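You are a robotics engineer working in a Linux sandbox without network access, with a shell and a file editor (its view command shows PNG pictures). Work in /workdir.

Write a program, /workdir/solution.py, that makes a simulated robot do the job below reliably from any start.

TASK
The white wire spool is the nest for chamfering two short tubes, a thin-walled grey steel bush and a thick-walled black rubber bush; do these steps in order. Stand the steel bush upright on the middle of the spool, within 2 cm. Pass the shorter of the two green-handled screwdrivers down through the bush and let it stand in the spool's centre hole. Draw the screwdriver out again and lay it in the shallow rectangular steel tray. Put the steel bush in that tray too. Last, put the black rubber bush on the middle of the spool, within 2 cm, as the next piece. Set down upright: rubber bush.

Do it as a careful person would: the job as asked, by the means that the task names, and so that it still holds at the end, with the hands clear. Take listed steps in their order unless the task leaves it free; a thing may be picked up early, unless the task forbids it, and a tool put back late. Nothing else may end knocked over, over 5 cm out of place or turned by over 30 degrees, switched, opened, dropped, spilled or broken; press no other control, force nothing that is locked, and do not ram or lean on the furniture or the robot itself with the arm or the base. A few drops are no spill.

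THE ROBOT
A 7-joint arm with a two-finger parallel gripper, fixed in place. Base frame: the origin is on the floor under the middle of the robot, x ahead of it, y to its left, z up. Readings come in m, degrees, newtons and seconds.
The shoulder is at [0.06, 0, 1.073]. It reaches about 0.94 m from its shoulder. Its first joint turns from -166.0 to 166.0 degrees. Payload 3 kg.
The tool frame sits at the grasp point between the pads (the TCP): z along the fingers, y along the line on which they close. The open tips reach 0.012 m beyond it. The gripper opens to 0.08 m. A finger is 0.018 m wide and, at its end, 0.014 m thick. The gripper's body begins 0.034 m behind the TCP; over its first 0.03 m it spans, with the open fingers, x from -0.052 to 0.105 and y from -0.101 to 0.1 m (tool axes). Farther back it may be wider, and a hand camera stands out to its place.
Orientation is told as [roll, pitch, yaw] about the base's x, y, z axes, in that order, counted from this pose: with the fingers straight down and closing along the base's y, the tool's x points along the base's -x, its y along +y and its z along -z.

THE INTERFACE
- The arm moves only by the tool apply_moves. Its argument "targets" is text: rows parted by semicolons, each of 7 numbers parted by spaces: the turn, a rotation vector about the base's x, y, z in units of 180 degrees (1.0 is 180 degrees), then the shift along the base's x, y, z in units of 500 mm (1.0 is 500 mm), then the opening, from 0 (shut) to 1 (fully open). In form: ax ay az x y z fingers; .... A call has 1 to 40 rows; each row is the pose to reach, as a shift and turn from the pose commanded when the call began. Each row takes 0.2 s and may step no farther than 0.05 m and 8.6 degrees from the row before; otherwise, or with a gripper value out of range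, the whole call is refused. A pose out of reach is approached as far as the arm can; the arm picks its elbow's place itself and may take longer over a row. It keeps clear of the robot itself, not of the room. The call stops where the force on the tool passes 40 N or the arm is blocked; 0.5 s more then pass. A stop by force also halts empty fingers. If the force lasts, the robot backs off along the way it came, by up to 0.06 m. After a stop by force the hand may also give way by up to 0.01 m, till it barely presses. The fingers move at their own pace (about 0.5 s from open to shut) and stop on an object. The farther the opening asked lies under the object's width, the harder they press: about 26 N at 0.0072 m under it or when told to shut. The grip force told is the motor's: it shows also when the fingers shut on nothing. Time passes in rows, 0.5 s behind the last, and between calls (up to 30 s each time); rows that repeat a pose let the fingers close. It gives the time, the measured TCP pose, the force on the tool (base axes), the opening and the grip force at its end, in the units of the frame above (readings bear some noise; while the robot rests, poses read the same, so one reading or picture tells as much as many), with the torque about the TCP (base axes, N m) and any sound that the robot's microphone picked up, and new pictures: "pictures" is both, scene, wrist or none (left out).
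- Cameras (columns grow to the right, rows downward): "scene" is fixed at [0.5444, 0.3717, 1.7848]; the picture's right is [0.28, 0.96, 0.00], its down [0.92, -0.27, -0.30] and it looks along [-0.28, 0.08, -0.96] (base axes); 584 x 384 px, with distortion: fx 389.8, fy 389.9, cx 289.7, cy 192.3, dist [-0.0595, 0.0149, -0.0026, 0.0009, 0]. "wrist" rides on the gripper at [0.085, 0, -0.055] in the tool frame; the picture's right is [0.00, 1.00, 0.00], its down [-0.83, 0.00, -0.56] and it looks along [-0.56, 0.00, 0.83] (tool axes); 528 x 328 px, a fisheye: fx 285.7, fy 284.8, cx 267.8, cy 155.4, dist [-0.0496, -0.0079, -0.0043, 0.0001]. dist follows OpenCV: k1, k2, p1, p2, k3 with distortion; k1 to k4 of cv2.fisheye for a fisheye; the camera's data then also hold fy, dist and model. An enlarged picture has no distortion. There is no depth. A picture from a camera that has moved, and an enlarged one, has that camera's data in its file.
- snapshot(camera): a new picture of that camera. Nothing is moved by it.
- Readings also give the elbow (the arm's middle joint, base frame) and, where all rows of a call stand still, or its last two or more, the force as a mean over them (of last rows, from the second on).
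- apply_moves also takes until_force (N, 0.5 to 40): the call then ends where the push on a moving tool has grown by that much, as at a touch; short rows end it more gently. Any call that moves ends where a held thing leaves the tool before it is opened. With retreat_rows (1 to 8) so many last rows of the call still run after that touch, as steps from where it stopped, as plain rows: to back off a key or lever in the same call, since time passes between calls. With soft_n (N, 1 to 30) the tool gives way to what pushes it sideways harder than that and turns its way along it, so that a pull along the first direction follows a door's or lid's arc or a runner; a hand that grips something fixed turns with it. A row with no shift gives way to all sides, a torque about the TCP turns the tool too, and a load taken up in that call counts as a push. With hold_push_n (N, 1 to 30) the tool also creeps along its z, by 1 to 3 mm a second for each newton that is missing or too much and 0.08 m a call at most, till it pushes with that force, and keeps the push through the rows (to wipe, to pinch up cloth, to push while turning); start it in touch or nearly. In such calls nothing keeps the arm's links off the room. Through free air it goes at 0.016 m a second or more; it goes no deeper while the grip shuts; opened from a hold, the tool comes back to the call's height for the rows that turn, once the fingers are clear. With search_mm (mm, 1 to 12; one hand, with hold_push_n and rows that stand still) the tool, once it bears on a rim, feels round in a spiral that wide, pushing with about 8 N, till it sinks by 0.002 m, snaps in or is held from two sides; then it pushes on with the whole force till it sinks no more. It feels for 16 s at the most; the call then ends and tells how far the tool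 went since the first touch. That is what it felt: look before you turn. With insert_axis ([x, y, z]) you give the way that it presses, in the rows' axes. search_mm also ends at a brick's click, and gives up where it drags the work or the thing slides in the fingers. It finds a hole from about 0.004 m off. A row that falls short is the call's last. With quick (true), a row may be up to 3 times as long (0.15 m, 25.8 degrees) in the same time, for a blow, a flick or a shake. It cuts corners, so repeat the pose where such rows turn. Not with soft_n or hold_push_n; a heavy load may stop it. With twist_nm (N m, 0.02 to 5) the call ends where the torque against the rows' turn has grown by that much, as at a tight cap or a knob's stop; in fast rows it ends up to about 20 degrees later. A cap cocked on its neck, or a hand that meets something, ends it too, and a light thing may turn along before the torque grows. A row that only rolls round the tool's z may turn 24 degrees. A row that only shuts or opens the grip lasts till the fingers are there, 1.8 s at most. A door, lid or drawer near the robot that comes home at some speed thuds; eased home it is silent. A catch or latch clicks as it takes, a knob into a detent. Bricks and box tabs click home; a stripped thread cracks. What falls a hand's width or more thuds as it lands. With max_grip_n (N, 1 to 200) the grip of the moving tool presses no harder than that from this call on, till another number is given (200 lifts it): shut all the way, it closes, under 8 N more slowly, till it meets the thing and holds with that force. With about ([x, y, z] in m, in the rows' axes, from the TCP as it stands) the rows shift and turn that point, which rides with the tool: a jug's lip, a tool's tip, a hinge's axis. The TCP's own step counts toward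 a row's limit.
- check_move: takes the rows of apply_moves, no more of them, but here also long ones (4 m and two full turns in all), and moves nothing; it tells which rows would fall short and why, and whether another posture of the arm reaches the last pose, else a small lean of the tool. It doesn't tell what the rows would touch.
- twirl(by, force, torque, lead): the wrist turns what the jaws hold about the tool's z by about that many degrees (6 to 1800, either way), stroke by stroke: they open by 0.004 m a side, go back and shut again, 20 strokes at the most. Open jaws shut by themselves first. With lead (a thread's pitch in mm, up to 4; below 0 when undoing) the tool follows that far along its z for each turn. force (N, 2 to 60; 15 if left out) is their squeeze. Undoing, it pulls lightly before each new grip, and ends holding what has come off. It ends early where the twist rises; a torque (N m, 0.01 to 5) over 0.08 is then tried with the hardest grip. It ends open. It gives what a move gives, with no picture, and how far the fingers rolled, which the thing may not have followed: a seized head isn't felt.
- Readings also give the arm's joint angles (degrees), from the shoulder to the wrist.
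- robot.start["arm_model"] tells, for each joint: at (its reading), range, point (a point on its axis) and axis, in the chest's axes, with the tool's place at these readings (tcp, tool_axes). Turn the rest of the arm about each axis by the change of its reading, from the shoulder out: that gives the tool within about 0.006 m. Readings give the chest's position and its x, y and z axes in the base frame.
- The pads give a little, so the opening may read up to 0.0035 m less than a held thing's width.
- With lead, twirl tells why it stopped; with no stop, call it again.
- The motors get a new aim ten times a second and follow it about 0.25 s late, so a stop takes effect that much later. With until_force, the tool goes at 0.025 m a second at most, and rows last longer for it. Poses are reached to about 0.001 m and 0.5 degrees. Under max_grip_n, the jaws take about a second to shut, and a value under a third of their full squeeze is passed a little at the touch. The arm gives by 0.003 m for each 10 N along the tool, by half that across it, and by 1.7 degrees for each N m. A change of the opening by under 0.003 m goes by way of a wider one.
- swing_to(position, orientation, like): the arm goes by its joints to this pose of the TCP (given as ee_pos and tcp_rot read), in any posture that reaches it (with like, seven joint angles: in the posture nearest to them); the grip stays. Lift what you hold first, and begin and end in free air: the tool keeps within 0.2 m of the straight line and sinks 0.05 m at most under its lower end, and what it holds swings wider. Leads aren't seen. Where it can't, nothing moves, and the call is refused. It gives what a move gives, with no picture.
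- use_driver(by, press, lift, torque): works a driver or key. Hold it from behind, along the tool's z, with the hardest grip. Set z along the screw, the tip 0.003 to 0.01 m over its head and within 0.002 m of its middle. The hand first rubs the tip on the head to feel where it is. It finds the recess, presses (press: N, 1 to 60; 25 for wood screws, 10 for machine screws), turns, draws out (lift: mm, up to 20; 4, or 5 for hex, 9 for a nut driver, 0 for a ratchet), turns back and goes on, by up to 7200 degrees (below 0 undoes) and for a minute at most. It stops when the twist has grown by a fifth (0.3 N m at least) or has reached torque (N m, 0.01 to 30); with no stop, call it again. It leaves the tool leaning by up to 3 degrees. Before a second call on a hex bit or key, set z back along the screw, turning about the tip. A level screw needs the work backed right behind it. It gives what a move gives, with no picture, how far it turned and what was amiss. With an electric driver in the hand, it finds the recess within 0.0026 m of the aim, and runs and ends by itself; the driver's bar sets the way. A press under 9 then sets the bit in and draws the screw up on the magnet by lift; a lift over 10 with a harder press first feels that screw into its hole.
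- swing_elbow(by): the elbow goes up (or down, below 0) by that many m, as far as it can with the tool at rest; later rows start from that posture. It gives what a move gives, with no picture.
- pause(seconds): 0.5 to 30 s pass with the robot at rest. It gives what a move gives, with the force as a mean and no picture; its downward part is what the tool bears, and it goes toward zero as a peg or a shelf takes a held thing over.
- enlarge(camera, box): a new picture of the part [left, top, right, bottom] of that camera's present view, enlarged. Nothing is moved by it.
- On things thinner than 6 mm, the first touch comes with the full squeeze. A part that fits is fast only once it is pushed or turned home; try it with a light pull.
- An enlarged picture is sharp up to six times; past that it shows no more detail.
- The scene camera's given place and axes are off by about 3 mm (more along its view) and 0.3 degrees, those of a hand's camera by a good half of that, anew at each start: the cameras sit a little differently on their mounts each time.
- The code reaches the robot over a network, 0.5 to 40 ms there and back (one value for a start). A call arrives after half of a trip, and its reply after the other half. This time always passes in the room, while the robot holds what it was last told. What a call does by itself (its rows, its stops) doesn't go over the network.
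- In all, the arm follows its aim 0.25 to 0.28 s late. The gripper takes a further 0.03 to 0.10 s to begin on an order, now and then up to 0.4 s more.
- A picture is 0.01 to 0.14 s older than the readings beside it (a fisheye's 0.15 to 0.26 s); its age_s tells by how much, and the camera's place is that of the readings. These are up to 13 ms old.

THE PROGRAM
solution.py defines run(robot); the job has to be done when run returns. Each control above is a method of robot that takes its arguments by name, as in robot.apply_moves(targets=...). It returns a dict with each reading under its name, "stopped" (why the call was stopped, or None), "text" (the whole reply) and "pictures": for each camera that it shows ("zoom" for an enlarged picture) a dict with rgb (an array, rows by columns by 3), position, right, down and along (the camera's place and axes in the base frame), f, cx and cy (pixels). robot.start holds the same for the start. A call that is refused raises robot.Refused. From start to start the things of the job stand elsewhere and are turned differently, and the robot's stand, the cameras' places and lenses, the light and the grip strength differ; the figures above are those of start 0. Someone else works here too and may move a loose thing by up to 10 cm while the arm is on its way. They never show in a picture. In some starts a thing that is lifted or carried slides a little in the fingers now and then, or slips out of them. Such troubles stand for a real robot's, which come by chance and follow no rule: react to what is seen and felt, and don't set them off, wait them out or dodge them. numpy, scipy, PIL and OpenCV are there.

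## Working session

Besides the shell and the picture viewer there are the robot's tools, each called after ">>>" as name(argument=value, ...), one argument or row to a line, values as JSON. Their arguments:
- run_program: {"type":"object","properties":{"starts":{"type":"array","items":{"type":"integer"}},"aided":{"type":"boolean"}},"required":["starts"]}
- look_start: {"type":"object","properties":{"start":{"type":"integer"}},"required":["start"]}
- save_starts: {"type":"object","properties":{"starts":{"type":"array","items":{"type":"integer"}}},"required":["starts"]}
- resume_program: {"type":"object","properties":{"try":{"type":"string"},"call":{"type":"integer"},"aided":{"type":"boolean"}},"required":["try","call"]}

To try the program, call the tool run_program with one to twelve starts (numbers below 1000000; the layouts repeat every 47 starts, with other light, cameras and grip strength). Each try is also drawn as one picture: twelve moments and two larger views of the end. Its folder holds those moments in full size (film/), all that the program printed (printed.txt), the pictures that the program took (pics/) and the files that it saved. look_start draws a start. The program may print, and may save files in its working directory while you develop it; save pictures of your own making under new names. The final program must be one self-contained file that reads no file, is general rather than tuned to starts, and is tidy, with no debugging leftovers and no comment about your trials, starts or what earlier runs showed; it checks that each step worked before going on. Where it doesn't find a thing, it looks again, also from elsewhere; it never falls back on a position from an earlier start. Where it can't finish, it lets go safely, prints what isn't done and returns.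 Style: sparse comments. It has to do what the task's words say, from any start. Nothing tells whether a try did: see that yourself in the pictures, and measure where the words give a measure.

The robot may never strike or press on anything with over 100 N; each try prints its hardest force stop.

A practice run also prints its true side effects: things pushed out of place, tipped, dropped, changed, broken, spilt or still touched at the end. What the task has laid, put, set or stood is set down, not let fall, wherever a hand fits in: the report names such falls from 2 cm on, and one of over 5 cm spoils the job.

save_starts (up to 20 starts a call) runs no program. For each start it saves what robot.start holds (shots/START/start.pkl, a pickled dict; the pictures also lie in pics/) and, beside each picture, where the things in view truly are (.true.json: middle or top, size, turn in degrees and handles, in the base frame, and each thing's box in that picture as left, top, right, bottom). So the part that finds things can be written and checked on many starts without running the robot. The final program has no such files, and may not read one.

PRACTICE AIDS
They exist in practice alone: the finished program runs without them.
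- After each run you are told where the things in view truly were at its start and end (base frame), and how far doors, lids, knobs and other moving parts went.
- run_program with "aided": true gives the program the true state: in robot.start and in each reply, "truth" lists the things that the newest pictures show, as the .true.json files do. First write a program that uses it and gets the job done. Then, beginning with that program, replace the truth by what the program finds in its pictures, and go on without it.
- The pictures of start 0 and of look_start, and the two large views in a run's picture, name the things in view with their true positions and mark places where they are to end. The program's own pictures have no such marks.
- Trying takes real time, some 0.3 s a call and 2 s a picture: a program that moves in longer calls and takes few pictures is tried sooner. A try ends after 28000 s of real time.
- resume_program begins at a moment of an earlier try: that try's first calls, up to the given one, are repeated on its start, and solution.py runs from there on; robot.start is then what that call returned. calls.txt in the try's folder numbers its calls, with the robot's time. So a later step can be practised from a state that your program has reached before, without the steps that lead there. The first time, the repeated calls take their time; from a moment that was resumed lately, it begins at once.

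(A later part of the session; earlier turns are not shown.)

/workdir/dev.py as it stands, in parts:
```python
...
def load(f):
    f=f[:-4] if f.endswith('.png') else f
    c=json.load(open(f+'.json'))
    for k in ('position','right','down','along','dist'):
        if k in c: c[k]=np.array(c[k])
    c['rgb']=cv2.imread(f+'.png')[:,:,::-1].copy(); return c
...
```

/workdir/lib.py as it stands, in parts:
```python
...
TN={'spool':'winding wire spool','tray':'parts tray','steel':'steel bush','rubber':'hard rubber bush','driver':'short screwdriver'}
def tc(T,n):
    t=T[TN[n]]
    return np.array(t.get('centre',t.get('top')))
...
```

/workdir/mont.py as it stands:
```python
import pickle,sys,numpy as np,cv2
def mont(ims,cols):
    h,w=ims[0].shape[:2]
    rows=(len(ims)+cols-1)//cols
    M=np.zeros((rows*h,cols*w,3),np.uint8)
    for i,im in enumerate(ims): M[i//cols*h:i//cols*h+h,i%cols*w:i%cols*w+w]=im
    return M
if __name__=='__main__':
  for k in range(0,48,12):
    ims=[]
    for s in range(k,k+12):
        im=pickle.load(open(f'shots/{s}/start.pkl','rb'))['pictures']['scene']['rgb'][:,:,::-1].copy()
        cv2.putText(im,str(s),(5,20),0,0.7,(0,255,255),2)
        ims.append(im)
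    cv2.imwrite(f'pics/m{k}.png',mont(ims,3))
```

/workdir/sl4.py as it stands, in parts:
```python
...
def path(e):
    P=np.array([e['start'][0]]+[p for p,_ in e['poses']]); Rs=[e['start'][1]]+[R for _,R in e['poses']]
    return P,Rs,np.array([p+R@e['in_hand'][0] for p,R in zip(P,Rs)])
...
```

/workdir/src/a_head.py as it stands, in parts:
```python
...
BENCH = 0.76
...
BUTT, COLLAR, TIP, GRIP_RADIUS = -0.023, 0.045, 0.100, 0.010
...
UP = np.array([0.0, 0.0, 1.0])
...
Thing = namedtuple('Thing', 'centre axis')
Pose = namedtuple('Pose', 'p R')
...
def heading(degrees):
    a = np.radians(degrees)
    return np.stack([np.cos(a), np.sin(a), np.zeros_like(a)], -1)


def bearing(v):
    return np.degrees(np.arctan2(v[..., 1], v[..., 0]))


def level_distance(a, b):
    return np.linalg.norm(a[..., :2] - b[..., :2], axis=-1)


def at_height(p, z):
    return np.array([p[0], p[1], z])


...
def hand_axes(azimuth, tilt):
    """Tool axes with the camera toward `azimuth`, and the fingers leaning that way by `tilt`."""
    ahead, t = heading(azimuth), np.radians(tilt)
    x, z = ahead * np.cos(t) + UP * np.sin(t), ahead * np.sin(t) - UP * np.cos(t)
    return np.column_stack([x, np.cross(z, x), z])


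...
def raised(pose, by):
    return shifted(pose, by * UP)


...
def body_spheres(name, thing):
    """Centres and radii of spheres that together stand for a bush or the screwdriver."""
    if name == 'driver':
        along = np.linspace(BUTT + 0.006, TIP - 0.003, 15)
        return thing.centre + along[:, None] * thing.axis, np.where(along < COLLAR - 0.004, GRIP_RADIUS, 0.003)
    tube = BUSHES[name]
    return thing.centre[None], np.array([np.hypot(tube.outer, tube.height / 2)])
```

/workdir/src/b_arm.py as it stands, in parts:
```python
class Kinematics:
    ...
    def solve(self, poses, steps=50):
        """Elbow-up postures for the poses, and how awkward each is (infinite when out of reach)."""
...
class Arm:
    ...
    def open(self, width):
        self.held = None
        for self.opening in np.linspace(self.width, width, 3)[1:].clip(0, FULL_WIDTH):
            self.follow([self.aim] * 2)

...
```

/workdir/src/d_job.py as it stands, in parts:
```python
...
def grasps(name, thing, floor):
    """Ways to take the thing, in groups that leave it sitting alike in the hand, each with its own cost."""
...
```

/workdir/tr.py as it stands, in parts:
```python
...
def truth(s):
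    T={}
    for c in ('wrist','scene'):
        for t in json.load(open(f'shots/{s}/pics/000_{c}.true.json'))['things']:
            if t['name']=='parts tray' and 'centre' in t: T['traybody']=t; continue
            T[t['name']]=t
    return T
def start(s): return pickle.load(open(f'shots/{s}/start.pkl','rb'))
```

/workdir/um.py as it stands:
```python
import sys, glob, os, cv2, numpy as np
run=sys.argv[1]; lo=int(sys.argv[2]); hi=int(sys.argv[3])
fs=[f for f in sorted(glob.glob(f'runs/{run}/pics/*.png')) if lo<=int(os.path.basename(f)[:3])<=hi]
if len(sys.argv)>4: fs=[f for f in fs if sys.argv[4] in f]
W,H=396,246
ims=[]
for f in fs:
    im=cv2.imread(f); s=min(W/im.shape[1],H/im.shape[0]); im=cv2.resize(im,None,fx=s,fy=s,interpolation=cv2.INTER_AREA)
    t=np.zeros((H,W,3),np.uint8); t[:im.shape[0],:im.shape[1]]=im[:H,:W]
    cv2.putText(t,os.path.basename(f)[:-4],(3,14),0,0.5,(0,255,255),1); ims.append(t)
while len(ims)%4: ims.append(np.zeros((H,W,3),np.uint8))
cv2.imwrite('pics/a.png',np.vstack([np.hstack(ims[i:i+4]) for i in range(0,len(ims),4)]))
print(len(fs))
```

```bash
cd /workdir && cat src/a_head.py src/b_arm.py
```

```text
"""Nest a steel bush on the spool, pass a screwdriver through it, clear both into the tray, nest the rubber bush."""
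from collections import namedtuple
from contextlib import suppress
from copy import copy

import cv2
import numpy as np
from scipy import interpolate, ndimage, optimize
from scipy.spatial.transform import Rotation

BENCH = 0.76
SPOOL_TOP, SPOOL_RADIUS, HOLE_RADIUS = BENCH + 0.055, 0.056, 0.010
TRAY_FLOOR, TRAY_RIM, TRAY_HALF = BENCH + 0.004, BENCH + 0.025, np.array([0.110, 0.075])

Tube = namedtuple('Tube', 'outer inner height lying_height')
BUSHES = {'steel': Tube(0.016, 0.01385, 0.020, 0.0157), 'rubber': Tube(0.0147, 0.004, 0.026, 0.013)}
# The steel bush's wall is thicker at its foot than at its top.
STEEL_FOOT = Tube(0.0164, 0.0134, 0.020, 0.0157)

# Along the screwdriver, from the middle of its grip toward its tip.
BUTT, COLLAR, TIP, GRIP_RADIUS = -0.023, 0.045, 0.100, 0.010

NAMES = {'spool': 'spool', 'tray': 'tray', 'steel': 'steel bush', 'rubber': 'rubber bush',
         'driver': 'short screwdriver'}
LOOSE = ('driver', 'steel', 'rubber')
HELD_WIDTH = {'steel': (0.028, 0.035), 'rubber': (0.021, 0.032), 'driver': (0.014, 0.024)}
OPEN_WIDTH = {'steel': 0.050, 'rubber': 0.048, 'driver': 0.040}
PINCH_WIDTH, FULL_WIDTH = 0.052, 0.08

CAMERA_PLACE = np.array([0.085, 0.0, -0.055])
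CAMERA_ALONG, CAMERA_DOWN = np.array([-0.562, 0.0, 0.827]), np.array([-0.827, 0.0, -0.562])
REACH, WIRE_REACH = 0.98, 0.32

MAST = np.array([-0.16, 0.168, 0.0])
# Postures that fold the arm back over its shoulder, past the mast, and unfold it in front.
ROUND_THE_MAST = np.radians([[50, -45, 75, 110, 30, 110, 95], [75, -80, 35, 100, 25, 110, 60],
                             [75, -80, 0, 110, 25, 110, 45], [60, -52, 0, 122, 12, 88, 45],
                             [45, -25, 0, 135, 0, 65, 45]])

UP = np.array([0.0, 0.0, 1.0])
HAND_DOWN = np.diag([-1.0, 1.0, -1.0])
NO_POINTS = np.empty((0, 3))

Thing = namedtuple('Thing', 'centre axis')
Pose = namedtuple('Pose', 'p R')
Step = namedtuple('Step', 'name placings target words')


class Setback(Exception):
    """A step did not go as planned; the job looks again and goes on from what it sees."""


class Slip(Setback):
    def __init__(self, name, release):
        super().__init__(f'the {NAMES[name]} slipped out of the fingers')
        self.name, self.release = name, release


class Lost(Exception):
    """A thing of the job is nowhere to be seen."""


def unit(v):
    return v / (np.linalg.norm(v, axis=-1, keepdims=True) + 1e-12)


def heading(degrees):
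    a = np.radians(degrees)
    return np.stack([np.cos(a), np.sin(a), np.zeros_like(a)], -1)


def bearing(v):
    return np.degrees(np.arctan2(v[..., 1], v[..., 0]))


def level_distance(a, b):
    return np.linalg.norm(a[..., :2] - b[..., :2], axis=-1)


def at_height(p, z):
    return np.array([p[0], p[1], z])


def best_fit(fits):
    return max(fits, key=lambda fit: fit[0])


def upright(thing):
    return abs(thing.axis[2]) > 0.9


def top_up(thing):
    return thing.axis[2] > 0.9


def hand_axes(azimuth, tilt):
    """Tool axes with the camera toward `azimuth`, and the fingers leaning that way by `tilt`."""
    ahead, t = heading(azimuth), np.radians(tilt)
    x, z = ahead * np.cos(t) + UP * np.sin(t), ahead * np.sin(t) - UP * np.cos(t)
    return np.column_stack([x, np.cross(z, x), z])


def to_tool(pose, thing):
    return Thing(pose.R.T @ (thing.centre - pose.p), pose.R.T @ thing.axis)


def to_room(pose, thing):
    return Thing(pose.p + pose.R @ thing.centre, pose.R @ thing.axis)


def shifted(pose, by):
    return Pose(pose.p + by, pose.R)


def raised(pose, by):
    return shifted(pose, by * UP)


def tray_distance(tray, points):
    """Signed level distance from the tray's rim, below zero inside."""
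    offset = points - tray.centre
    q = np.abs(np.stack([offset @ tray.axis, offset @ np.cross(UP, tray.axis)], -1)) - TRAY_HALF
    return np.linalg.norm(np.maximum(q, 0), axis=-1) + np.minimum(q.max(-1), 0)


def floor_under(things, point):
    if 'spool' in things and level_distance(point, things['spool'].centre) < SPOOL_RADIUS:
        return SPOOL_TOP
    return TRAY_FLOOR if 'tray' in things and tray_distance(things['tray'], point) < 0 else BENCH


def box_points(xs, ys, zs, spacing):
    ranges = [np.linspace(a, b, max(2, int(abs(b - a) / spacing) + 2)) for a, b in (xs, ys, zs)]
    return np.stack(np.meshgrid(*ranges), -1).reshape(-1, 3)


def finger_points(width):
    parts = []
    for side in (1, -1):
        y = side * (width / 2 + np.array([0, 0.014, 0.027]))
        parts += [box_points((-0.009, 0.009), y[:2], (-0.012, 0.012), 0.01),
                  box_points((-0.011, 0.011), y[1:], (-0.034, -0.022), 0.012)]
    return np.vstack(parts)


HAND_POINTS = np.vstack([
    box_points((-0.019, 0.019), (-0.103, 0.103), (-0.034, -0.036), 0.02),
    box_points((-0.031, 0.031), (-0.103, 0.103), (-0.08, -0.12), 0.04),
    box_points((-0.054, -0.03), (-0.017, 0.017), (-0.047, -0.088), 0.025),
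    np.linspace((-0.054, -0.017, -0.047), (-0.054, 0.017, -0.047), 7),
    box_points((0.074, 0.098), (-0.014, 0.014), (-0.051, -0.088), 0.025),
    box_points((0.104, 0.109), (-0.014, 0.014), (-0.065, -0.08), 0.03),
    box_points((-0.045, 0.045), (-0.09, 0.06), (-0.125, -0.17), 0.05)])


def body_spheres(name, thing):
    """Centres and radii of spheres that together stand for a bush or the screwdriver."""
    if name == 'driver':
        along = np.linspace(BUTT + 0.006, TIP - 0.003, 15)
        return thing.centre + along[:, None] * thing.axis, np.where(along < COLLAR - 0.004, GRIP_RADIUS, 0.003)
    tube = BUSHES[name]
    return thing.centre[None], np.array([np.hypot(tube.outer, tube.height / 2)])


class Kinematics:
    def __init__(self, start):
        model, chest = start['arm_model'], np.array(start['chest position'])
        self.zero = np.radians(model['at'])
        self.low, self.high = np.radians(model['range']).T
        self.points, self.axes = np.array(model['point']) + chest, unit(np.array(model['axis']))
        self.tcp, self.tool = np.array(model['tcp']) + chest, np.array(model['tool_axes']).T
        self.shoulder = self.points[1]
        self.skews = np.array([np.cross(np.eye(3), axis) for axis in self.axes])

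    def forward(self, q):
        """Tool places, tool axes, joint points and joint axes for a batch of postures."""
        n = len(q)
        R, shift = np.tile(np.eye(3), (n, 1, 1)), np.zeros((n, 3))
        points, axes = np.empty((n, 7, 3)), np.empty((n, 7, 3))
        for j, skew in enumerate(self.skews):
            points[:, j], axes[:, j] = R @ self.points[j] + shift, R @ self.axes[j]
            angle = (q[:, j] - self.zero[j])[:, None, None]
            R = R @ (np.eye(3) + np.sin(angle) * skew + (1 - np.cos(angle)) * (skew @ skew))
            shift = points[:, j] - R @ self.points[j]
        return R @ self.tcp + shift, R @ self.tool, points, axes

    def solve(self, poses, steps=50):
        """Elbow-up postures for the poses, and how awkward each is (infinite when out of reach)."""
        p, R = np.array([pose.p for pose in poses]), np.array([pose.R for pose in poses])
        middle, half = (self.high + self.low) / 2, (self.high - self.low) / 2
        q = np.tile(np.radians([0.0, 20, 0, 110, 0, 50, 0]), (len(p), 1))
        q[:, 0] = np.radians(bearing(p - 0.2 * R[:, :, 2] - self.shoulder))
        roll = q[:, 0] + np.radians(90 - bearing(R[:, :, 1]))
        q[:, 6] = (roll - middle[6] + np.pi) % (2 * np.pi) - np.pi + middle[6]
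        for step in range(steps):
            at, turn, points, axes = self.forward(q)
            error = np.c_[p - at, 0.3 * Rotation.from_matrix(R @ turn.transpose(0, 2, 1)).as_rotvec()]
            miss = np.linalg.norm(error, axis=1)
            error *= np.minimum(1, 0.1 / (miss + 1e-9))[:, None]
            Jt = np.concatenate([np.cross(axes, at[:, None] - points), 0.3 * axes], 2)
            J = Jt.transpose(0, 2, 1)
            inward = -0.15 * ((q - middle) / half) ** 5 * (step < steps - 10)
            rest = np.linalg.solve(J @ Jt + 6e-4 * np.eye(6), error[..., None] - J @ inward[..., None])
            q = np.clip(q + inward + (Jt @ rest)[..., 0], self.low, self.high)
        room = np.degrees(np.minimum(q - self.low, self.high - q))
        room[:, 3] = np.minimum(room[:, 3], np.degrees(q[:, 3]) - 26)
        cost = np.sum(np.maximum(0, 1 - room / 30) ** 2, 1) * 3 + 0.3 * np.abs(q[:, 2]) + 0.2 * np.abs(q[:, 4])
        return q, np.where((miss < 0.001) & (room.min(1) > 2), cost, np.inf)


def between(a, b, step=0.04, turn=7.0):
    """Evenly spaced poses on the straight way from a to b, without a."""
    spin = Rotation.from_matrix(b.R @ a.R.T).as_rotvec()
    n = int(max(np.linalg.norm(b.p - a.p) / step, np.degrees(np.linalg.norm(spin)) / turn)) + 1
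    return [Pose(a.p + (b.p - a.p) * k / n, Rotation.from_rotvec(spin * k / n).as_matrix() @ a.R)
            for k in range(1, n + 1)]


def before_stop(way, rest):
    """Where on its way the hand was when the cause arose that brought it to rest; a stop takes some rows to act."""
    points = interpolate.make_interp_spline(np.arange(len(way)), [pose.p for pose in way], k=1)
    rows = np.arange(0, len(way) - 0.95, 0.1)
    row = rows[np.argmin(np.linalg.norm(points(rows) - rest.p, axis=1))]
    row = max(0, row - (4.0 if row < len(way) - 2.3 else 2.7))
    return Pose(points(row), way[round(row)].R)


class Arm:
    def __init__(self, robot):
        self.robot, self.kinematics = robot, Kinematics(robot.start)
        self.held, self.in_hand = None, None
        self.opening = FULL_WIDTH
        self.read(robot.start)
        self.aim = self.pose

    def read(self, reply):
        R = Rotation.from_euler('xyz', reply['tcp_rot'], degrees=True).as_matrix() @ HAND_DOWN
        self.pose = Pose(np.array(reply['ee_pos'], float), R)
        self.joints, self.width = np.radians(reply['joint angles']), reply['gripper_width']

    def rows(self, poses):
        rows, last = [], np.zeros(3)
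        for p, R in poses:
            turn = Rotation.from_matrix(R @ self.aim.R.T).as_rotvec()
            last = min(turn, turn - 2 * np.pi * unit(turn), key=lambda option: np.linalg.norm(option - last))
            rows.append([*last / np.pi, *(p - self.aim.p) / 0.5, self.opening / FULL_WIDTH])
        return ';'.join(' '.join(f'{value:.5f}' for value in row) for row in rows)

    def can_follow(self, poses):
        stride = len(poses) // 36 + 1
        try:
            reply = self.robot.check_move(targets=self.rows(poses[:-1:stride] + poses[-1:]))
        except self.robot.Refused:
            return False
        return 'fall short' not in reply['text']

    def follow(self, poses, **options):
        """Go through the poses; False where the arm was stopped or fell short."""
        for first in range(0, len(poses), 24):
            start, part = self.aim, poses[first:first + 24]
            reply = self.robot.apply_moves(targets=self.rows(part), **options)
            self.read(reply)
            arrived = not reply['stopped'] and np.linalg.norm(self.pose.p - part[-1].p) < 0.015
            self.aim = part[-1] if arrived else self.pose
            self.check_hold([start] + part if reply['stopped'] else None)
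            if not arrived:
                return False
        return True

    def check_hold(self, way=None):
        if self.held and self.width < 0.6 * HELD_WIDTH[self.held][0]:
            name, self.held = self.held, None
            raise Slip(name, to_room(before_stop(way, self.pose) if way else self.pose, self.in_hand))

    def go(self, poses):
        if not self.follow(poses + poses[-1:]):
            raise Setback('the arm was stopped on its way')

    def move(self, pose, step=0.03):
        self.go(between(self.aim, pose, step))

    def settle(self, pose):
        """Move to the pose and take out what the arm falls short of it."""
        self.move(pose, 0.015)
        for _ in range(3):
            if np.linalg.norm(self.pose.p - pose.p) < 0.0008:
                break
            self.aim = Pose(self.pose.p, self.aim.R)
            self.move(pose, 0.002)

    def lower(self, z, slow_from, force=3.0):
        """Go straight down to the height z, more slowly near the end; True where a touch ended it."""
        near, end = (Pose(at_height(self.aim.p, min(height, self.aim.p[2])), self.aim.R) for height in (slow_from, z))
        return not (self.follow(between(self.aim, near, 0.005), until_force=force)
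                    and self.follow(between(near, end, 0.002), until_force=force))

    def rise(self, by, step=0.012):
        self.move(raised(self.aim, by), step)

    def drag(self, by):
        """Slide the hand along while it presses lightly on what is under it."""
        self.follow(between(self.aim, shifted(self.aim, by), 0.004), hold_push_n=4)
        self.aim = Pose(self.pose.p, self.aim.R)

    def relocate(self, by):
        """Shut the fingers on what is between them, take it along just over its floor, and let go."""
        start, width, self.opening = self.aim, self.opening, 0.0
        self.follow([start] * 4)
        lifted = raised(start, 0.006)
        self.follow(between(start, lifted, 0.003) + between(lifted, shifted(lifted, by), 0.005), until_force=8.0)
        self.lower(start.p[2], self.aim.p[2])
        self.open(width)

    def swing(self, pose, joints):
        angles = Rotation.from_matrix(pose.R @ HAND_DOWN).as_euler('xyz', degrees=True)
        try:
            reply = self.robot.swing_to(position=pose.p.tolist(), orientation=angles.tolist(),
                                        like=np.degrees(joints).tolist())
        except self.robot.Refused:
            return False
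        self.read(reply)
        self.aim = self.pose
        self.check_hold()
        return not reply['stopped']

    def come_round_mast(self):
        """Where the forearm lies behind the mast on the robot's stand, bring it round to the front."""
        elbow, wrist = self.kinematics.forward(self.joints[None])[2][0, 3:5]
        ahead = unit((wrist - elbow) * [1, 1, 0])
        if ahead @ (MAST - elbow) < 0.1 or np.cross(ahead, MAST - elbow)[2] > 0.07:
            return
        for p, R, joints in zip(*self.kinematics.forward(ROUND_THE_MAST)[:2], ROUND_THE_MAST):
            if not self.swing(Pose(p, R), joints):
                raise Setback('the arm could not get round the mast')

    def open(self, width):
        self.held = None
        for self.opening in np.linspace(self.width, width, 3)[1:].clip(0, FULL_WIDTH):
            self.follow([self.aim] * 2)

    def grip(self, name, thing):
        self.opening = 0.0
        self.follow([self.aim] * 4)
        low, high = HELD_WIDTH[name]
        if not low < self.width < high:
            self.open(OPEN_WIDTH[name])
            raise Setback(f'the fingers did not get the {NAMES[name]}')
        centre, axis = to_tool(self.pose, thing)
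        self.held, self.in_hand = name, Thing(centre * [1, 0, 1], unit(axis * [1, 0, 1]))

    def wait(self, seconds):
        self.read(self.robot.pause(seconds=seconds))
        self.check_hold()

    def spheres(self, joints=None):
        """Centres and radii of spheres that cover the arm's links."""
        _, _, points, axes = self.kinematics.forward((self.joints if joints is None else joints)[None])
        chain = [self.kinematics.shoulder - 0.3 * UP, *points[0, [1, 3, 5, 6]], points[0, 6] + 0.05 * axes[0, 6]]
        centres = np.vstack([np.linspace(a, b, 8) for a, b in zip(chain, chain[1:])])
        return centres, np.repeat([0.11, 0.12, 0.125, 0.08, 0.06], 8)
```

```bash
cd /workdir && python um.py 046_start415 47 80 wrist && sed -n 44,72p runs/046_start415/calls.txt; python - <<'E'
import json
for i in (54,58,62,65,72,79):
    d=json.load(open(f'/workdir/runs/046_start415/pics/{i:03d}_wrist.json'))
    print(i,{k:d[k] for k in d if k in('position','along')})
E
```

```text
7
44 61.4 s snapshot
45 65.4 s check_move
46 67.3 s apply_moves
47 67.3 s snapshot
48 70.5 s check_move
49 72.4 s apply_moves
50 72.4 s snapshot
51 72.6 s check_move
52 75.0 s apply_moves
53 75.0 s snapshot
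54 80.1 s apply_moves
55 80.2 s check_move
56 85.5 s apply_moves
57 86.6 s apply_moves
58 86.6 s snapshot
59 86.9 s enlarge
60 91.1 s check_move
61 96.6 s apply_moves
62 97.7 s apply_moves
63 97.7 s snapshot
64 103.6 s apply_moves
65 103.7 s check_move
66 109.0 s apply_moves
67 110.2 s apply_moves
68 110.2 s snapshot
69 110.4 s enlarge
70 114.6 s check_move
71 119.9 s apply_moves
72 121.2 s apply_moves
54 {'position': [-0.012, 0.8323, 0.9593], 'along': [0.0116, 0.0107, -0.9999]}
58 {'position': [0.0213, 0.8594, 0.9262], 'along': [0.1272, 0.1384, -0.9821]}
62 {'position': [-0.0123, 0.833, 0.9592], 'along': [0.0119, 0.0107, -0.9999]}
65 {'position': [-0.0495, 0.8906, 0.9523], 'along': [0.0915, 0.1674, -0.9816]}
72 {'position': [0.3754, 0.4428, 1.0084], 'along': [-0.3762, 0.0084, -0.9265]}
79 {'position': [-0.0259, 0.9139, 0.9581], 'along': [0.0002, 0.0163, -0.9999]}
```

View /workdir/pics/a.png

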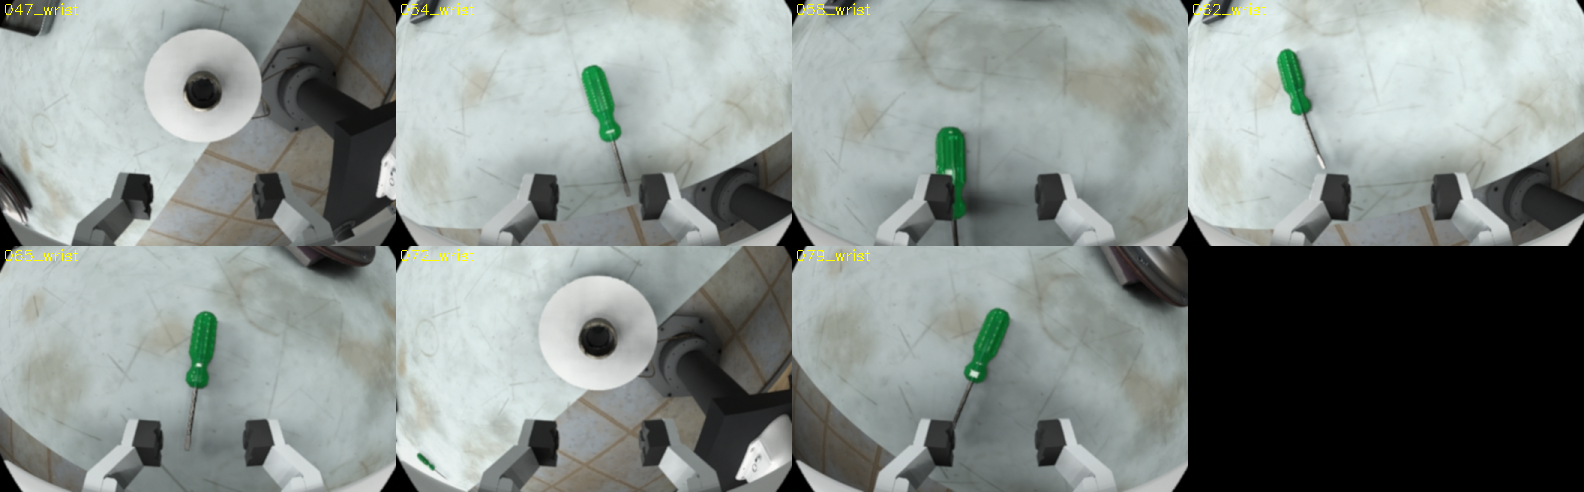

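>>> save_starts(
  starts=[415],
)

```text
shots/415: start.pkl, pics/000_scene.true.json, pics/000_wrist.true.json
```

```bash
cd /workdir && cat lib.py build.sh src/t_tight.py src/t_log.py; ls shots | head -100 | tr '\n' ' '
```

```text
import glob,pickle,json,time,sys
from tr import *
from mont import mont
exec(''.join(open(f'/workdir/src/{f}.py').read() for f in ('a_head','b_arm','c_vision','c2_driver','c3_map','d_job')))
np.set_printoptions(precision=3,suppress=True,linewidth=200)
TN={'spool':'winding wire spool','tray':'parts tray','steel':'steel bush','rubber':'hard rubber bush','driver':'short screwdriver'}
def tc(T,n):
    t=T[TN[n]]
    return np.array(t.get('centre',t.get('top')))
class FakeRobot:
    def __init__(s,st): s.start=st
ST0=start(0)
def scene_view(st):
    arm=Arm(FakeRobot(st)); e=Eyes.__new__(Eyes); e.arm=arm
    return e.masked('scene',st['pictures']['scene']),arm
def logs(run):
    return pickle.load(open(glob.glob(f'/workdir/runs/{run}*/log.pkl')[0],'rb'))
def true_of(e,n):
    t=[t for t in e['truth'] if t['name']==TN[n]]
    return t[-1] if t else None
def rgb(e): return cv2.imdecode(e['cam']['rgb'],1)
def entry_view(e):
    arm=Arm(FakeRobot(ST0)); arm.pose=Pose(e['p'],e['R']); arm.joints=e['joints']; arm.width=e['width']; arm.held=e['held']; arm.in_hand=Thing(*e['in_hand']) if e['held'] else None
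    ey=Eyes.__new__(Eyes); ey.arm=arm; ey.mount_error=e.get("mount",np.zeros(3))
    return ey.masked(e['camera'],dict(e['cam'],rgb=rgb(e)))
def tile(e,label,size=(396,300)):
    im=rgb(e)[:,:,::-1]; k=min(size[0]/im.shape[1],size[1]/im.shape[0]); im=cv2.resize(im,None,fx=k,fy=k,interpolation=cv2.INTER_AREA)
    o=np.zeros((size[1],size[0],3),np.uint8); o[:im.shape[0],:im.shape[1]]=im[:size[1],:size[0]]
    cv2.putText(o,label,(5,16),0,.5,(0,255,255),1); return o
#!/bin/bash
cd /workdir
cat src/a_head.py src/b_arm.py src/c_vision.py src/c2_driver.py src/c3_map.py src/d_job.py "$@" > solution.py && python -c "import ast;ast.parse(open('solution.py').read())" && wc -l solution.py


# ---- development: lay the rubber bush against the spool at several angles, and let the job take it from there ----
def inject(robot,J):
    import builtins
    G=globals()
    G['print']=lambda *a,**k:builtins.print(*a,**{'file':OUT,**k})
    def nest(s):
        trouble=None
        for _ in range(30):
            try:
                if trouble:
                    l,trouble=trouble,None; s.recover(l)
                if s.nested('rubber',.01): return True
                s.advance(Step('rubber',s.on_spool,'spool',''))
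            except (Setback,robot.Refused) as e:
                if s.failures>9: return False
                trouble=e
    def lay(s):
        cs=G['can_stand']; sc=G['settling_cost']
        G['can_stand']=lambda *a:False
        G['settling_cost']=lambda n,ax:0.0 if abs(ax[2])<.45 else np.inf
        try:
            for _ in range(5):
                if not s.arm.held and not upright(s.things['rubber']) and not s.on_the_spool('rubber'): return
                try:
                    if not s.arm.held: s.pick('rubber',s.on_bench)
                    s.put(s.on_bench,None)
                except Setback as e: s.recover(e)
        finally: G['can_stand']=cs; G['settling_cost']=sc
    def tuck(s,d,skew,rng):
        arm,plan=s.arm,s.plan; s.look('rubber'); th=s.things['rubber']; sp=s.things['spool'].centre; opts=[]
        for phi in range(0,360,20):
            spot=at_height(sp+d*heading(phi),th.centre[2])
            if s.eyes.map.inward(spot)<.05 or tray_distance(s.things['tray'],spot)<.04: continue
            for end in (90,-90):
              for tilt in (24,35):
                turn=bearing(th.axis)-(phi+end+skew)
                R1=hand_axes(phi+180,tilt); R0=hand_axes(phi+180+turn,tilt); z=BENCH+finger_reach(R0,.052)+.003
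                opts.append((Pose(at_height(th.centre,z),R0),Pose(at_height(spot,z),R1)))
        j0,c0=plan.rate([a for a,b in opts],'rubber',.052); j1,c1=plan.rate([b for a,b in opts],'rubber',.052)
        i=int(np.argmin(c0+c1+rng.random(len(opts))*1.5)); say('TUCK',d,skew,'cost %.1f %.1f'%(c0[i],c1[i]))
        arm.opening=.052; a=plan.reach([opts[i][0]],j0[[i]],[0],.05); arm.settle(raised(a,.05)); arm.lower(a.p[2],a.p[2]+.004,4.)
        arm.opening=0.; arm.follow([arm.aim]*4); say('  pinched %.4f'%arm.width); arm.rise(.05); s.things['rubber']=Thing(at_height(opts[i][1].p,.773),opts[i][1].R@a.R.T@th.axis)
        b=plan.reach([opts[i][1]],j1[[i]],[0],.08); arm.settle(raised(b,.06)); arm.lower(b.p[2]-.002,b.p[2]+.006); arm.open(.048); arm.rise(.07)
    def work(s):
        s.survey(); s.gauge(); rng=np.random.default_rng(int(s.things['spool'].centre[0]*1e4)%1000+7); T0=time.time()
        cases=[(.075,45),(.086,30),(.074,0),(.078,-35),(.075,65)]
        for k in rng.permutation(len(cases))[:3]:
            d,skew=cases[k]
            try:
                lay(s); tuck(s,d,skew,rng)
            except Setback as e:
                say('SETUP FAILED',e); s.recover(e); continue
            s.shifts=s.detours=s.failures=0; s.set_down.clear(); s.fresh.clear(); t0=STATE['t']
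            say('CASE',d,skew); ok=nest(s); t=true_of('rubber')
            builtins.print('case',d,skew,'nested',ok,'in %.0f s'%(STATE['t']-t0),'shifts',s.shifts,'detours',s.detours,'tilt',t and t.get('tilt'))
    Job.work=work


# ---- development logging (not part of the final program) ----
import pickle, time, traceback
LOG=[]; OUT=open('log.txt','w')
TN={'winding wire spool':'spool','parts tray':'tray','steel bush':'steel','hard rubber bush':'rubber','short screwdriver':'driver'}
STATE={'truth':[], 't':0}
def say(*a):
    print('%6.1f'%STATE['t'],*a,file=OUT); OUT.flush()
def true_of(n):
    t=[t for t in STATE['truth'] if TN.get(t['name'])==n]
    return t[-1] if t else None
def err(n,th):
    t=true_of(n)
    if t is None or th is None: return None
    c=np.array(t.get('centre',t.get('top')),float); m=th.centre+(.0385*th.axis if n=='driver' else 0)
    d=(m-c)*1e3
    return (d[:2] if n in('spool','tray') else d).round(1),'tilt',t.get('tilt'),t.get('foot_top_z')
def wrap(obj,name,after=None,before=None):
    f=getattr(obj,name) if not isinstance(obj,dict) else obj[name]
    def g(*a,**k):
        if before: before(*a,**k)
        r=f(*a,**k)
        if after: after(r,*a,**k)
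        return r
    g.__name__=name
    if isinstance(obj,dict): obj[name]=g
    else: setattr(obj,name,g)
_run=run
def nm(x): return getattr(x,'__name__',x)
def run(robot):
    np.set_printoptions(precision=3,suppress=True,linewidth=200)
    if 'scene' not in (robot.start.get('pictures') or {}): robot.start['pictures']=robot.snapshot(camera='scene')['pictures']
    T0=time.time(); STATE['truth']=robot.start.get('truth',[]); J={}
    def moved(r,**k):
        STATE['t']=r['t']
        if r['stopped']: say('   STOP',r['stopped'][:50],r['ee_pos'],r['force'],r['gripper_width'])
    wrap(robot,'apply_moves',moved); wrap(robot,'swing_to',lambda r,**k:say('   SWING',r['stopped']))
    wrap(robot,'check_move',lambda r,**k:'short' in r['text'] and say('   CHECK',r['text'][:230].replace('\n',' ')))
    def shot(r,camera,box=None):
        if r.get('truth') is not None and not box: STATE['truth']=r['truth']
        j=J['job']; a=j.arm; c=dict(list(r['pictures'].values())[0]); c['rgb']=cv2.imencode('.png',c['rgb'])[1]
        LOG.append(dict(mount=j.eyes.mount_error.copy(),camera=camera,zoom=bool(box),cam=c,truth=STATE['truth'],p=a.pose.p,R=a.pose.R,joints=a.joints,width=a.width,held=a.held,in_hand=tuple(a.in_hand) if a.held else None,things={k:tuple(v) for k,v in j.things.items()}))
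    wrap(robot,'snapshot',shot); wrap(robot,'enlarge',shot)
    wrap(Job,'__init__',lambda r,s,rb:J.update(job=s))
    wrap(Eyes,'find',lambda r,s,n,v,c,h:say('  find',n,'#%d'%(len(LOG)-1),r,s.things[n].centre if r else '',s.things[n].axis.round(2) if r and n!='spool' else '',*(err(n,s.things[n]) or ['-']) if r else ''))
    wrap(Eyes,'survey',lambda r,s,v,n:say('  survey',n,'missing',r,[(k,err(k,s.things[k])[0]) for k in n if k in s.things and true_of(k)]))
    wrap(Eyes,'still_there',lambda r,s,n,v:say('  still',n,r))
    def gripped(r,s,v):
        a=s.arm; e=err(a.held,to_room(a.pose,a.in_hand))
        say('  inhand',a.held,'#%d'%(len(LOG)-1),'w %.4f'%a.width,a.in_hand.centre*1e3,'ang %.1f'%np.degrees(np.arctan2(a.in_hand.axis[2],a.in_hand.axis[0])),'toolerr',(a.pose.R.T@e[0],*e[1:]) if e else None)
    wrap(Eyes,'check_grip',gripped)
    G=globals()
    wrap(G,'best_bush',lambda r,v,p,f:(LOG and LOG[-1].setdefault('spots',[]).append((p,f)),say('    bush #%d'%(len(LOG)-1),'%.2f'%r[0],r[1],'up' if upright(r[2]) else 'lying',r[2].centre)))
    wrap(G,'top_shows',lambda r,*a:say('    topshows %.2f'%r))
    wrap(G,'collar_place',lambda r,*a:say('    collar',r and round(r*1e3,1)))
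    wrap(Eyes,'learn_mount',lambda r,s,x:say('  mount',r,s.mount_error*1e3,[p[:2] for p,_,_ in x]))
    wrap(Eyes,'note_wire',lambda r,s,n,v:len(s.strands) and say('  wire #%d'%(len(LOG)-1),len(s.strands)))
    wrap(Arm,'relocate',lambda r,s,b:say('  RELOCATE',b,s.pose.p))
    wrap(Planner,'best_shift',lambda r,s,n,g,ro:say('  best_drag',r,ro,'hindrance %.1f'%s.hindrance(g,n).min()))
    wrap(Arm,'swing',lambda r,s,*a:say('  swing',r,s.pose.p,np.degrees(s.joints).round()))
    wrap(Arm,'drag',lambda r,s,b:say('  DRAG',b,s.pose.p))
    wrap(G,'lying_driver',lambda r,*a:say('    lying %.2f'%r[0],r[1].centre))
    wrap(G,'standing_driver',lambda r,*a:r[0]>.2 and say('    standing %.2f'%r[0],r[1].centre,r[1].axis))
    wrap(G,'leaning_driver',lambda r,*a:say('    leaning %.2f'%r[0],r[1].centre,r[1].axis))
    for f in ('find_spool','find_tray'): wrap(G,f,lambda r,*a,f=f:say('    '+f,['%.2f'%x[0] for x in r[:3]]))
    for m in ('pick','put','stand_driver','look','search','recover','let_go','leave'):
        wrap(Job,m,before=lambda s,*a,m=m,**k:say(m,*[nm(x) for x in a if not isinstance(x,np.ndarray)],'(%.0fs)'%(time.time()-T0)))
    wrap(Job,'choose_grasps',lambda r,s,n,p:say('  grasp cost %.2f'%r[2].min()))
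    wrap(Arm,'lower',lambda r,s,z,*a:say('  lower',r,'%.1f mm above end'%((s.pose.p[2]-z)*1e3)))
    wrap(Arm,'grip',lambda r,s,*a:say('  grip %.4f'%s.width,s.in_hand.centre*1e3,s.in_hand.axis))
    _work=Job.work
    def work(s):
        try: _work(s)
        except Exception: say(traceback.format_exc()); raise
    Job.work=work
    if 'inject' in G: inject(robot,J)
    try: _run(robot)
    except Exception: say(traceback.format_exc()); raise
    finally:
        say('end (%.0fs)'%(time.time()-T0)); pickle.dump(LOG,open('log.pkl','wb'))
0 1 10 109 11 111 117 119 12 121 13 14 15 16 164 168 17 18 19 2 20 21 211 22 23 24 25 258 26 27 28 29 3 30 31 32 33 34 35 355 36 37 38 39 4 40 41 415 42 43 44 45 46 47 48 49 5 50 51 52 53 54 55 56 57 58 59 6 62 64 7 70 72 74 8 9 99 
```

```bash
cd /workdir && cat tr.py | head -30; cat > r415.py <<'E'
from lib import *
st=start(415); K=Kinematics(st); print('shoulder',K.shoulder)
import json
T={t['name']:t for t in json.load(open('shots/415/pics/000_scene.true.json'))} if isinstance(json.load(open('shots/415/pics/000_scene.true.json')),list) else None
print(T and T['short screwdriver'])
mid=np.array([-.044,.911,.77]); ax=heading(-128)
# direction check
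for sgn in (1,):
    th=Thing(mid-.0385*ax,ax); print('grip',th.centre,'level',level_distance(th.centre,K.shoulder),'tip',level_distance(th.centre+TIP*ax,K.shoulder))
    for g,b in grasps('driver',th,BENCH):
        q,c=K.solve(g); q2,c2=K.solve([raised(p,.09) for p in g])
        print(len(g),'tiltz %.0f'%np.degrees(np.arccos(-g[0].R[2,2])),c.min(),c2.min())
print('max level reach by tilt')
for tilt in (0,12,24,35,45,55,65):
    best=None
    for az in (0,):
        ds=np.arange(.6,1.0,.005)
        ps=[Pose(at_height(K.shoulder+d*heading(90),.775),hand_axes(90+az,tilt)) for d in ds]
        q,c=K.solve(ps); ok=np.isfinite(c)
        print(tilt,az,'%.3f'%ds[ok].max(),'cost there %.1f'%c[ok][-1], 'q4 %.0f'%np.degrees(q[ok][-1][3]), 'cost<3 till %.3f'%ds[c<3].max() if (c<3).any() else '')
print(np.degrees(K.low),np.degrees(K.high))
E
python r415.py
python - <<'E'
import sys; sys.path.insert(0,'/workdir')
from lib import *
import json,os
rows=[]
for n in range(47):
    st=start(n); K=Kinematics(st)
    T=truth(n) if 'truth' in globals() else None
    if T is None: break
    rows.append([n]+[float(level_distance(tc(T,k),K.shoulder)) if TN[k] in T else np.nan for k in ('driver','steel','rubber','spool','tray')]+[K.shoulder[2]])
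r=np.array(rows); print(r.shape)
if len(r):
    for j,k in enumerate(('driver','steel','rubber','spool','tray','shz')): print(k,np.sort(r[:,j+1][np.isfinite(r[:,j+1])])[[0,1,2,-8,-7,-6,-5,-4,-3,-2,-1]], r[np.argsort(np.nan_to_num(r[:,j+1]))[-5:],0])
E
```

```text
import json,pickle,numpy as np
def truth(s):
    T={}
    for c in ('wrist','scene'):
        for t in json.load(open(f'shots/{s}/pics/000_{c}.true.json'))['things']:
            if t['name']=='parts tray' and 'centre' in t: T['traybody']=t; continue
            T[t['name']]=t
    return T
def start(s): return pickle.load(open(f'shots/{s}/start.pkl','rb'))
shoulder [0.06  0.    1.073]
None
grip [-0.02   0.941  0.77 ] level 0.9446657795022958 tip 0.8740433100178091
3 tiltz 0 inf inf
3 tiltz 20 inf inf
3 tiltz 25 inf inf
3 tiltz 30 inf inf
3 tiltz 35 inf inf
3 tiltz 40 inf inf
3 tiltz 45 inf inf
3 tiltz 20 inf inf
3 tiltz 45 inf inf
3 tiltz 10 inf inf
3 tiltz 22 inf inf
3 tiltz 27 inf inf
3 tiltz 31 inf inf
3 tiltz 36 inf inf
3 tiltz 41 inf inf
3 tiltz 46 inf inf
3 tiltz 22 inf inf
3 tiltz 46 inf inf
max level reach by tilt
0 0 0.800 cost there 2.1 q4 34 cost<3 till 0.800
12 0 0.840 cost there 3.4 q4 28 cost<3 till 0.835
24 0 0.865 cost there 1.7 q4 39 cost<3 till 0.865
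35 0 0.885 cost there 2.5 q4 35 cost<3 till 0.885
45 0 0.895 cost there 4.2 q4 29 cost<3 till 0.890
55 0 0.890 cost there 3.2 q4 35 cost<3 till 0.885
65 0 0.880 cost there 4.5 q4 34 cost<3 till 0.870
[-164.  -99. -164.    6. -164.  -33. -209.] [164.  99. 164. 174. 164. 179. 119.]
(47, 7)
driver [0.478 0.542 0.55  0.764 0.767 0.775 0.786 0.788 0.791 0.821 0.823] [29.  2. 27. 39. 34.]
steel [0.445 0.477 0.481 0.755 0.766 0.773 0.784 0.787 0.792 0.808 0.875] [31.  9.  7. 24. 17.]
rubber [0.347 0.354 0.444 0.64  0.643 0.643 0.656 0.657 0.666 0.696 0.7  ] [31.  5. 26. 17. 34.]
spool [0.39  0.412 0.444 0.609 0.618 0.622 0.624 0.627 0.629 0.663 0.671] [16. 21. 23. 19.  5.]
tray [0.637 0.65  0.664 0.82  0.825 0.838 0.84  0.845 0.849 0.864 0.87 ] [20. 18. 17. 24. 19.]
shz [1.073 1.073 1.073 1.073 1.073 1.073 1.073 1.073 1.073 1.073 1.073] [33. 25. 39. 32.  3.]
```

```bash
cd /workdir && cat > mc.py <<'E'
from lib import *
st=start(415); K=Kinematics(st); S=K.shoulder
print('reach by azimuth offset (rows) and tilt (cols) 12 24 35 45 55')
ds=np.arange(.7,.93,.005)
for az in (0,15,30,45,60,75,90):
    row=[]
    for tilt in (12,24,35,45,55):
        ps=[Pose(at_height(S+d*heading(90),.777),hand_axes(90+az,tilt)) for d in ds]
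        q,c=K.solve(ps); ok=np.isfinite(c); row.append(ds[ok].max() if ok.any() else 0)
    print(az,np.array(row))
T=truth(39); print(T['short screwdriver'])
rng=np.random.default_rng(0); n=0; out={'driver':0,'steel':0}; fix={'driver':0,'steel':0}; far=[]
for L in range(47):
    T=truth(L)
    for name in ('driver','steel'):
        if TN[name] not in T: continue
        c=tc(T,name)
        if level_distance(c,S)<.70: continue
        for k in range(24):
            m=c+rng.uniform(.05,.1)*heading(k*15.)
            if name=='driver':
                t=T[TN[name]]; ax=heading(t['turn'] if 'turn' in t else t['turned']); th=Thing(at_height(m-.0385*ax,.77),ax)
            else: th=Thing(at_height(m,.77),UP)
            if level_distance(th.centre,S)<.79: continue
            g=[p for grp,b in grasps(name,th,BENCH) for p in grp]
            if np.isfinite(K.solve(g)[1]).any(): continue
            out[name]+=1
            o=bearing(th.centre-S)
            if name=='driver':
                sp=body_spheres(name,th)[0][:-1]
                ps=[Pose(at_height(s,.777),R) for R in [hand_axes(o+a,t) for a in range(-60,61,10) for t in (24,35,45)] if abs(R[:,1]@th.axis)<.72 for s in sp]
                f=np.isfinite(K.solve(ps)[1]).any(); fix[name]+=f
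                far.append((L,round(float(level_distance(th.centre,S)),3),round(float((bearing(th.axis)-o+180)%360-180)),bool(f)))
            else: far.append((L,'steel',round(float(level_distance(th.centre,S)),3)))
print('share of moves',{k:v/24/47 for k,v in out.items()},{k:v/24/47 for k,v in fix.items()}); print(far)
E
python mc.py
```

```text
reach by azimuth offset (rows) and tilt (cols) 12 24 35 45 55
0 [0.84  0.87  0.885 0.895 0.89 ]
15 [0.835 0.865 0.885 0.89  0.885]
30 [0.83  0.855 0.86  0.855 0.83 ]
45 [0.815 0.845 0.86  0.87  0.875]
60 [0.82  0.83  0.84  0.845 0.845]
75 [0.81  0.815 0.815 0.815 0.81 ]
90 [0.8   0.795 0.785 0.775 0.765]
{'name': 'short screwdriver', 'centre': [-0.017, 0.817, 0.77], 'size': [0.123, 0.02, 0.02], 'yaw': -133.0, 'tilt': 0, 'foot_top_z': [0.76, 0.78], 'box': [179, 308, 216, 330]}Traceback (most recent call last):
  File "/workdir/mc.py", line 22, in <module>
    t=T[TN[name]]; ax=heading(t['turn'] if 'turn' in t else t['turned']); th=Thing(at_height(m-.0385*ax,.77),ax)
                                                            ~^^^^^^^^^^
KeyError: 'turned'
```

```bash
cd /workdir && sed -i "s/t\['turn'\] if 'turn' in t else t\['turned'\]/t['yaw']/" mc.py && python mc.py | tail -3
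```

```text
{'name': 'short screwdriver', 'centre': [-0.017, 0.817, 0.77], 'size': [0.123, 0.02, 0.02], 'yaw': -133.0, 'tilt': 0, 'foot_top_z': [0.76, 0.78], 'box': [179, 308, 216, 330]}
share of moves {'driver': 0.014184397163120567, 'steel': 0.00975177304964539} {'driver': np.float64(0.014184397163120567), 'steel': 0.0}
[(2, 0.896, -139, True), (2, 0.902, -141, True), (10, 0.902, 157, True), (17, 'steel', 0.898), (17, 'steel', 0.907), (17, 'steel', 0.931), (17, 'steel', 0.919), (17, 'steel', 0.958), (17, 'steel', 0.961), (17, 'steel', 0.955), (17, 'steel', 0.946), (17, 'steel', 0.914), (17, 'steel', 0.908), (17, 'steel', 0.899), (34, 0.888, -49, True), (39, 0.895, 139, True), (39, 0.896, 137, True), (39, 0.925, 137, True), (39, 0.895, 135, True), (39, 0.932, 134, True), (39, 0.915, 133, True), (39, 0.914, 131, True), (39, 0.892, 131, True), (39, 0.903, 128, True), (44, 0.85, 96, True), (44, 0.837, 94, True), (45, 0.836, 88, True)]
```

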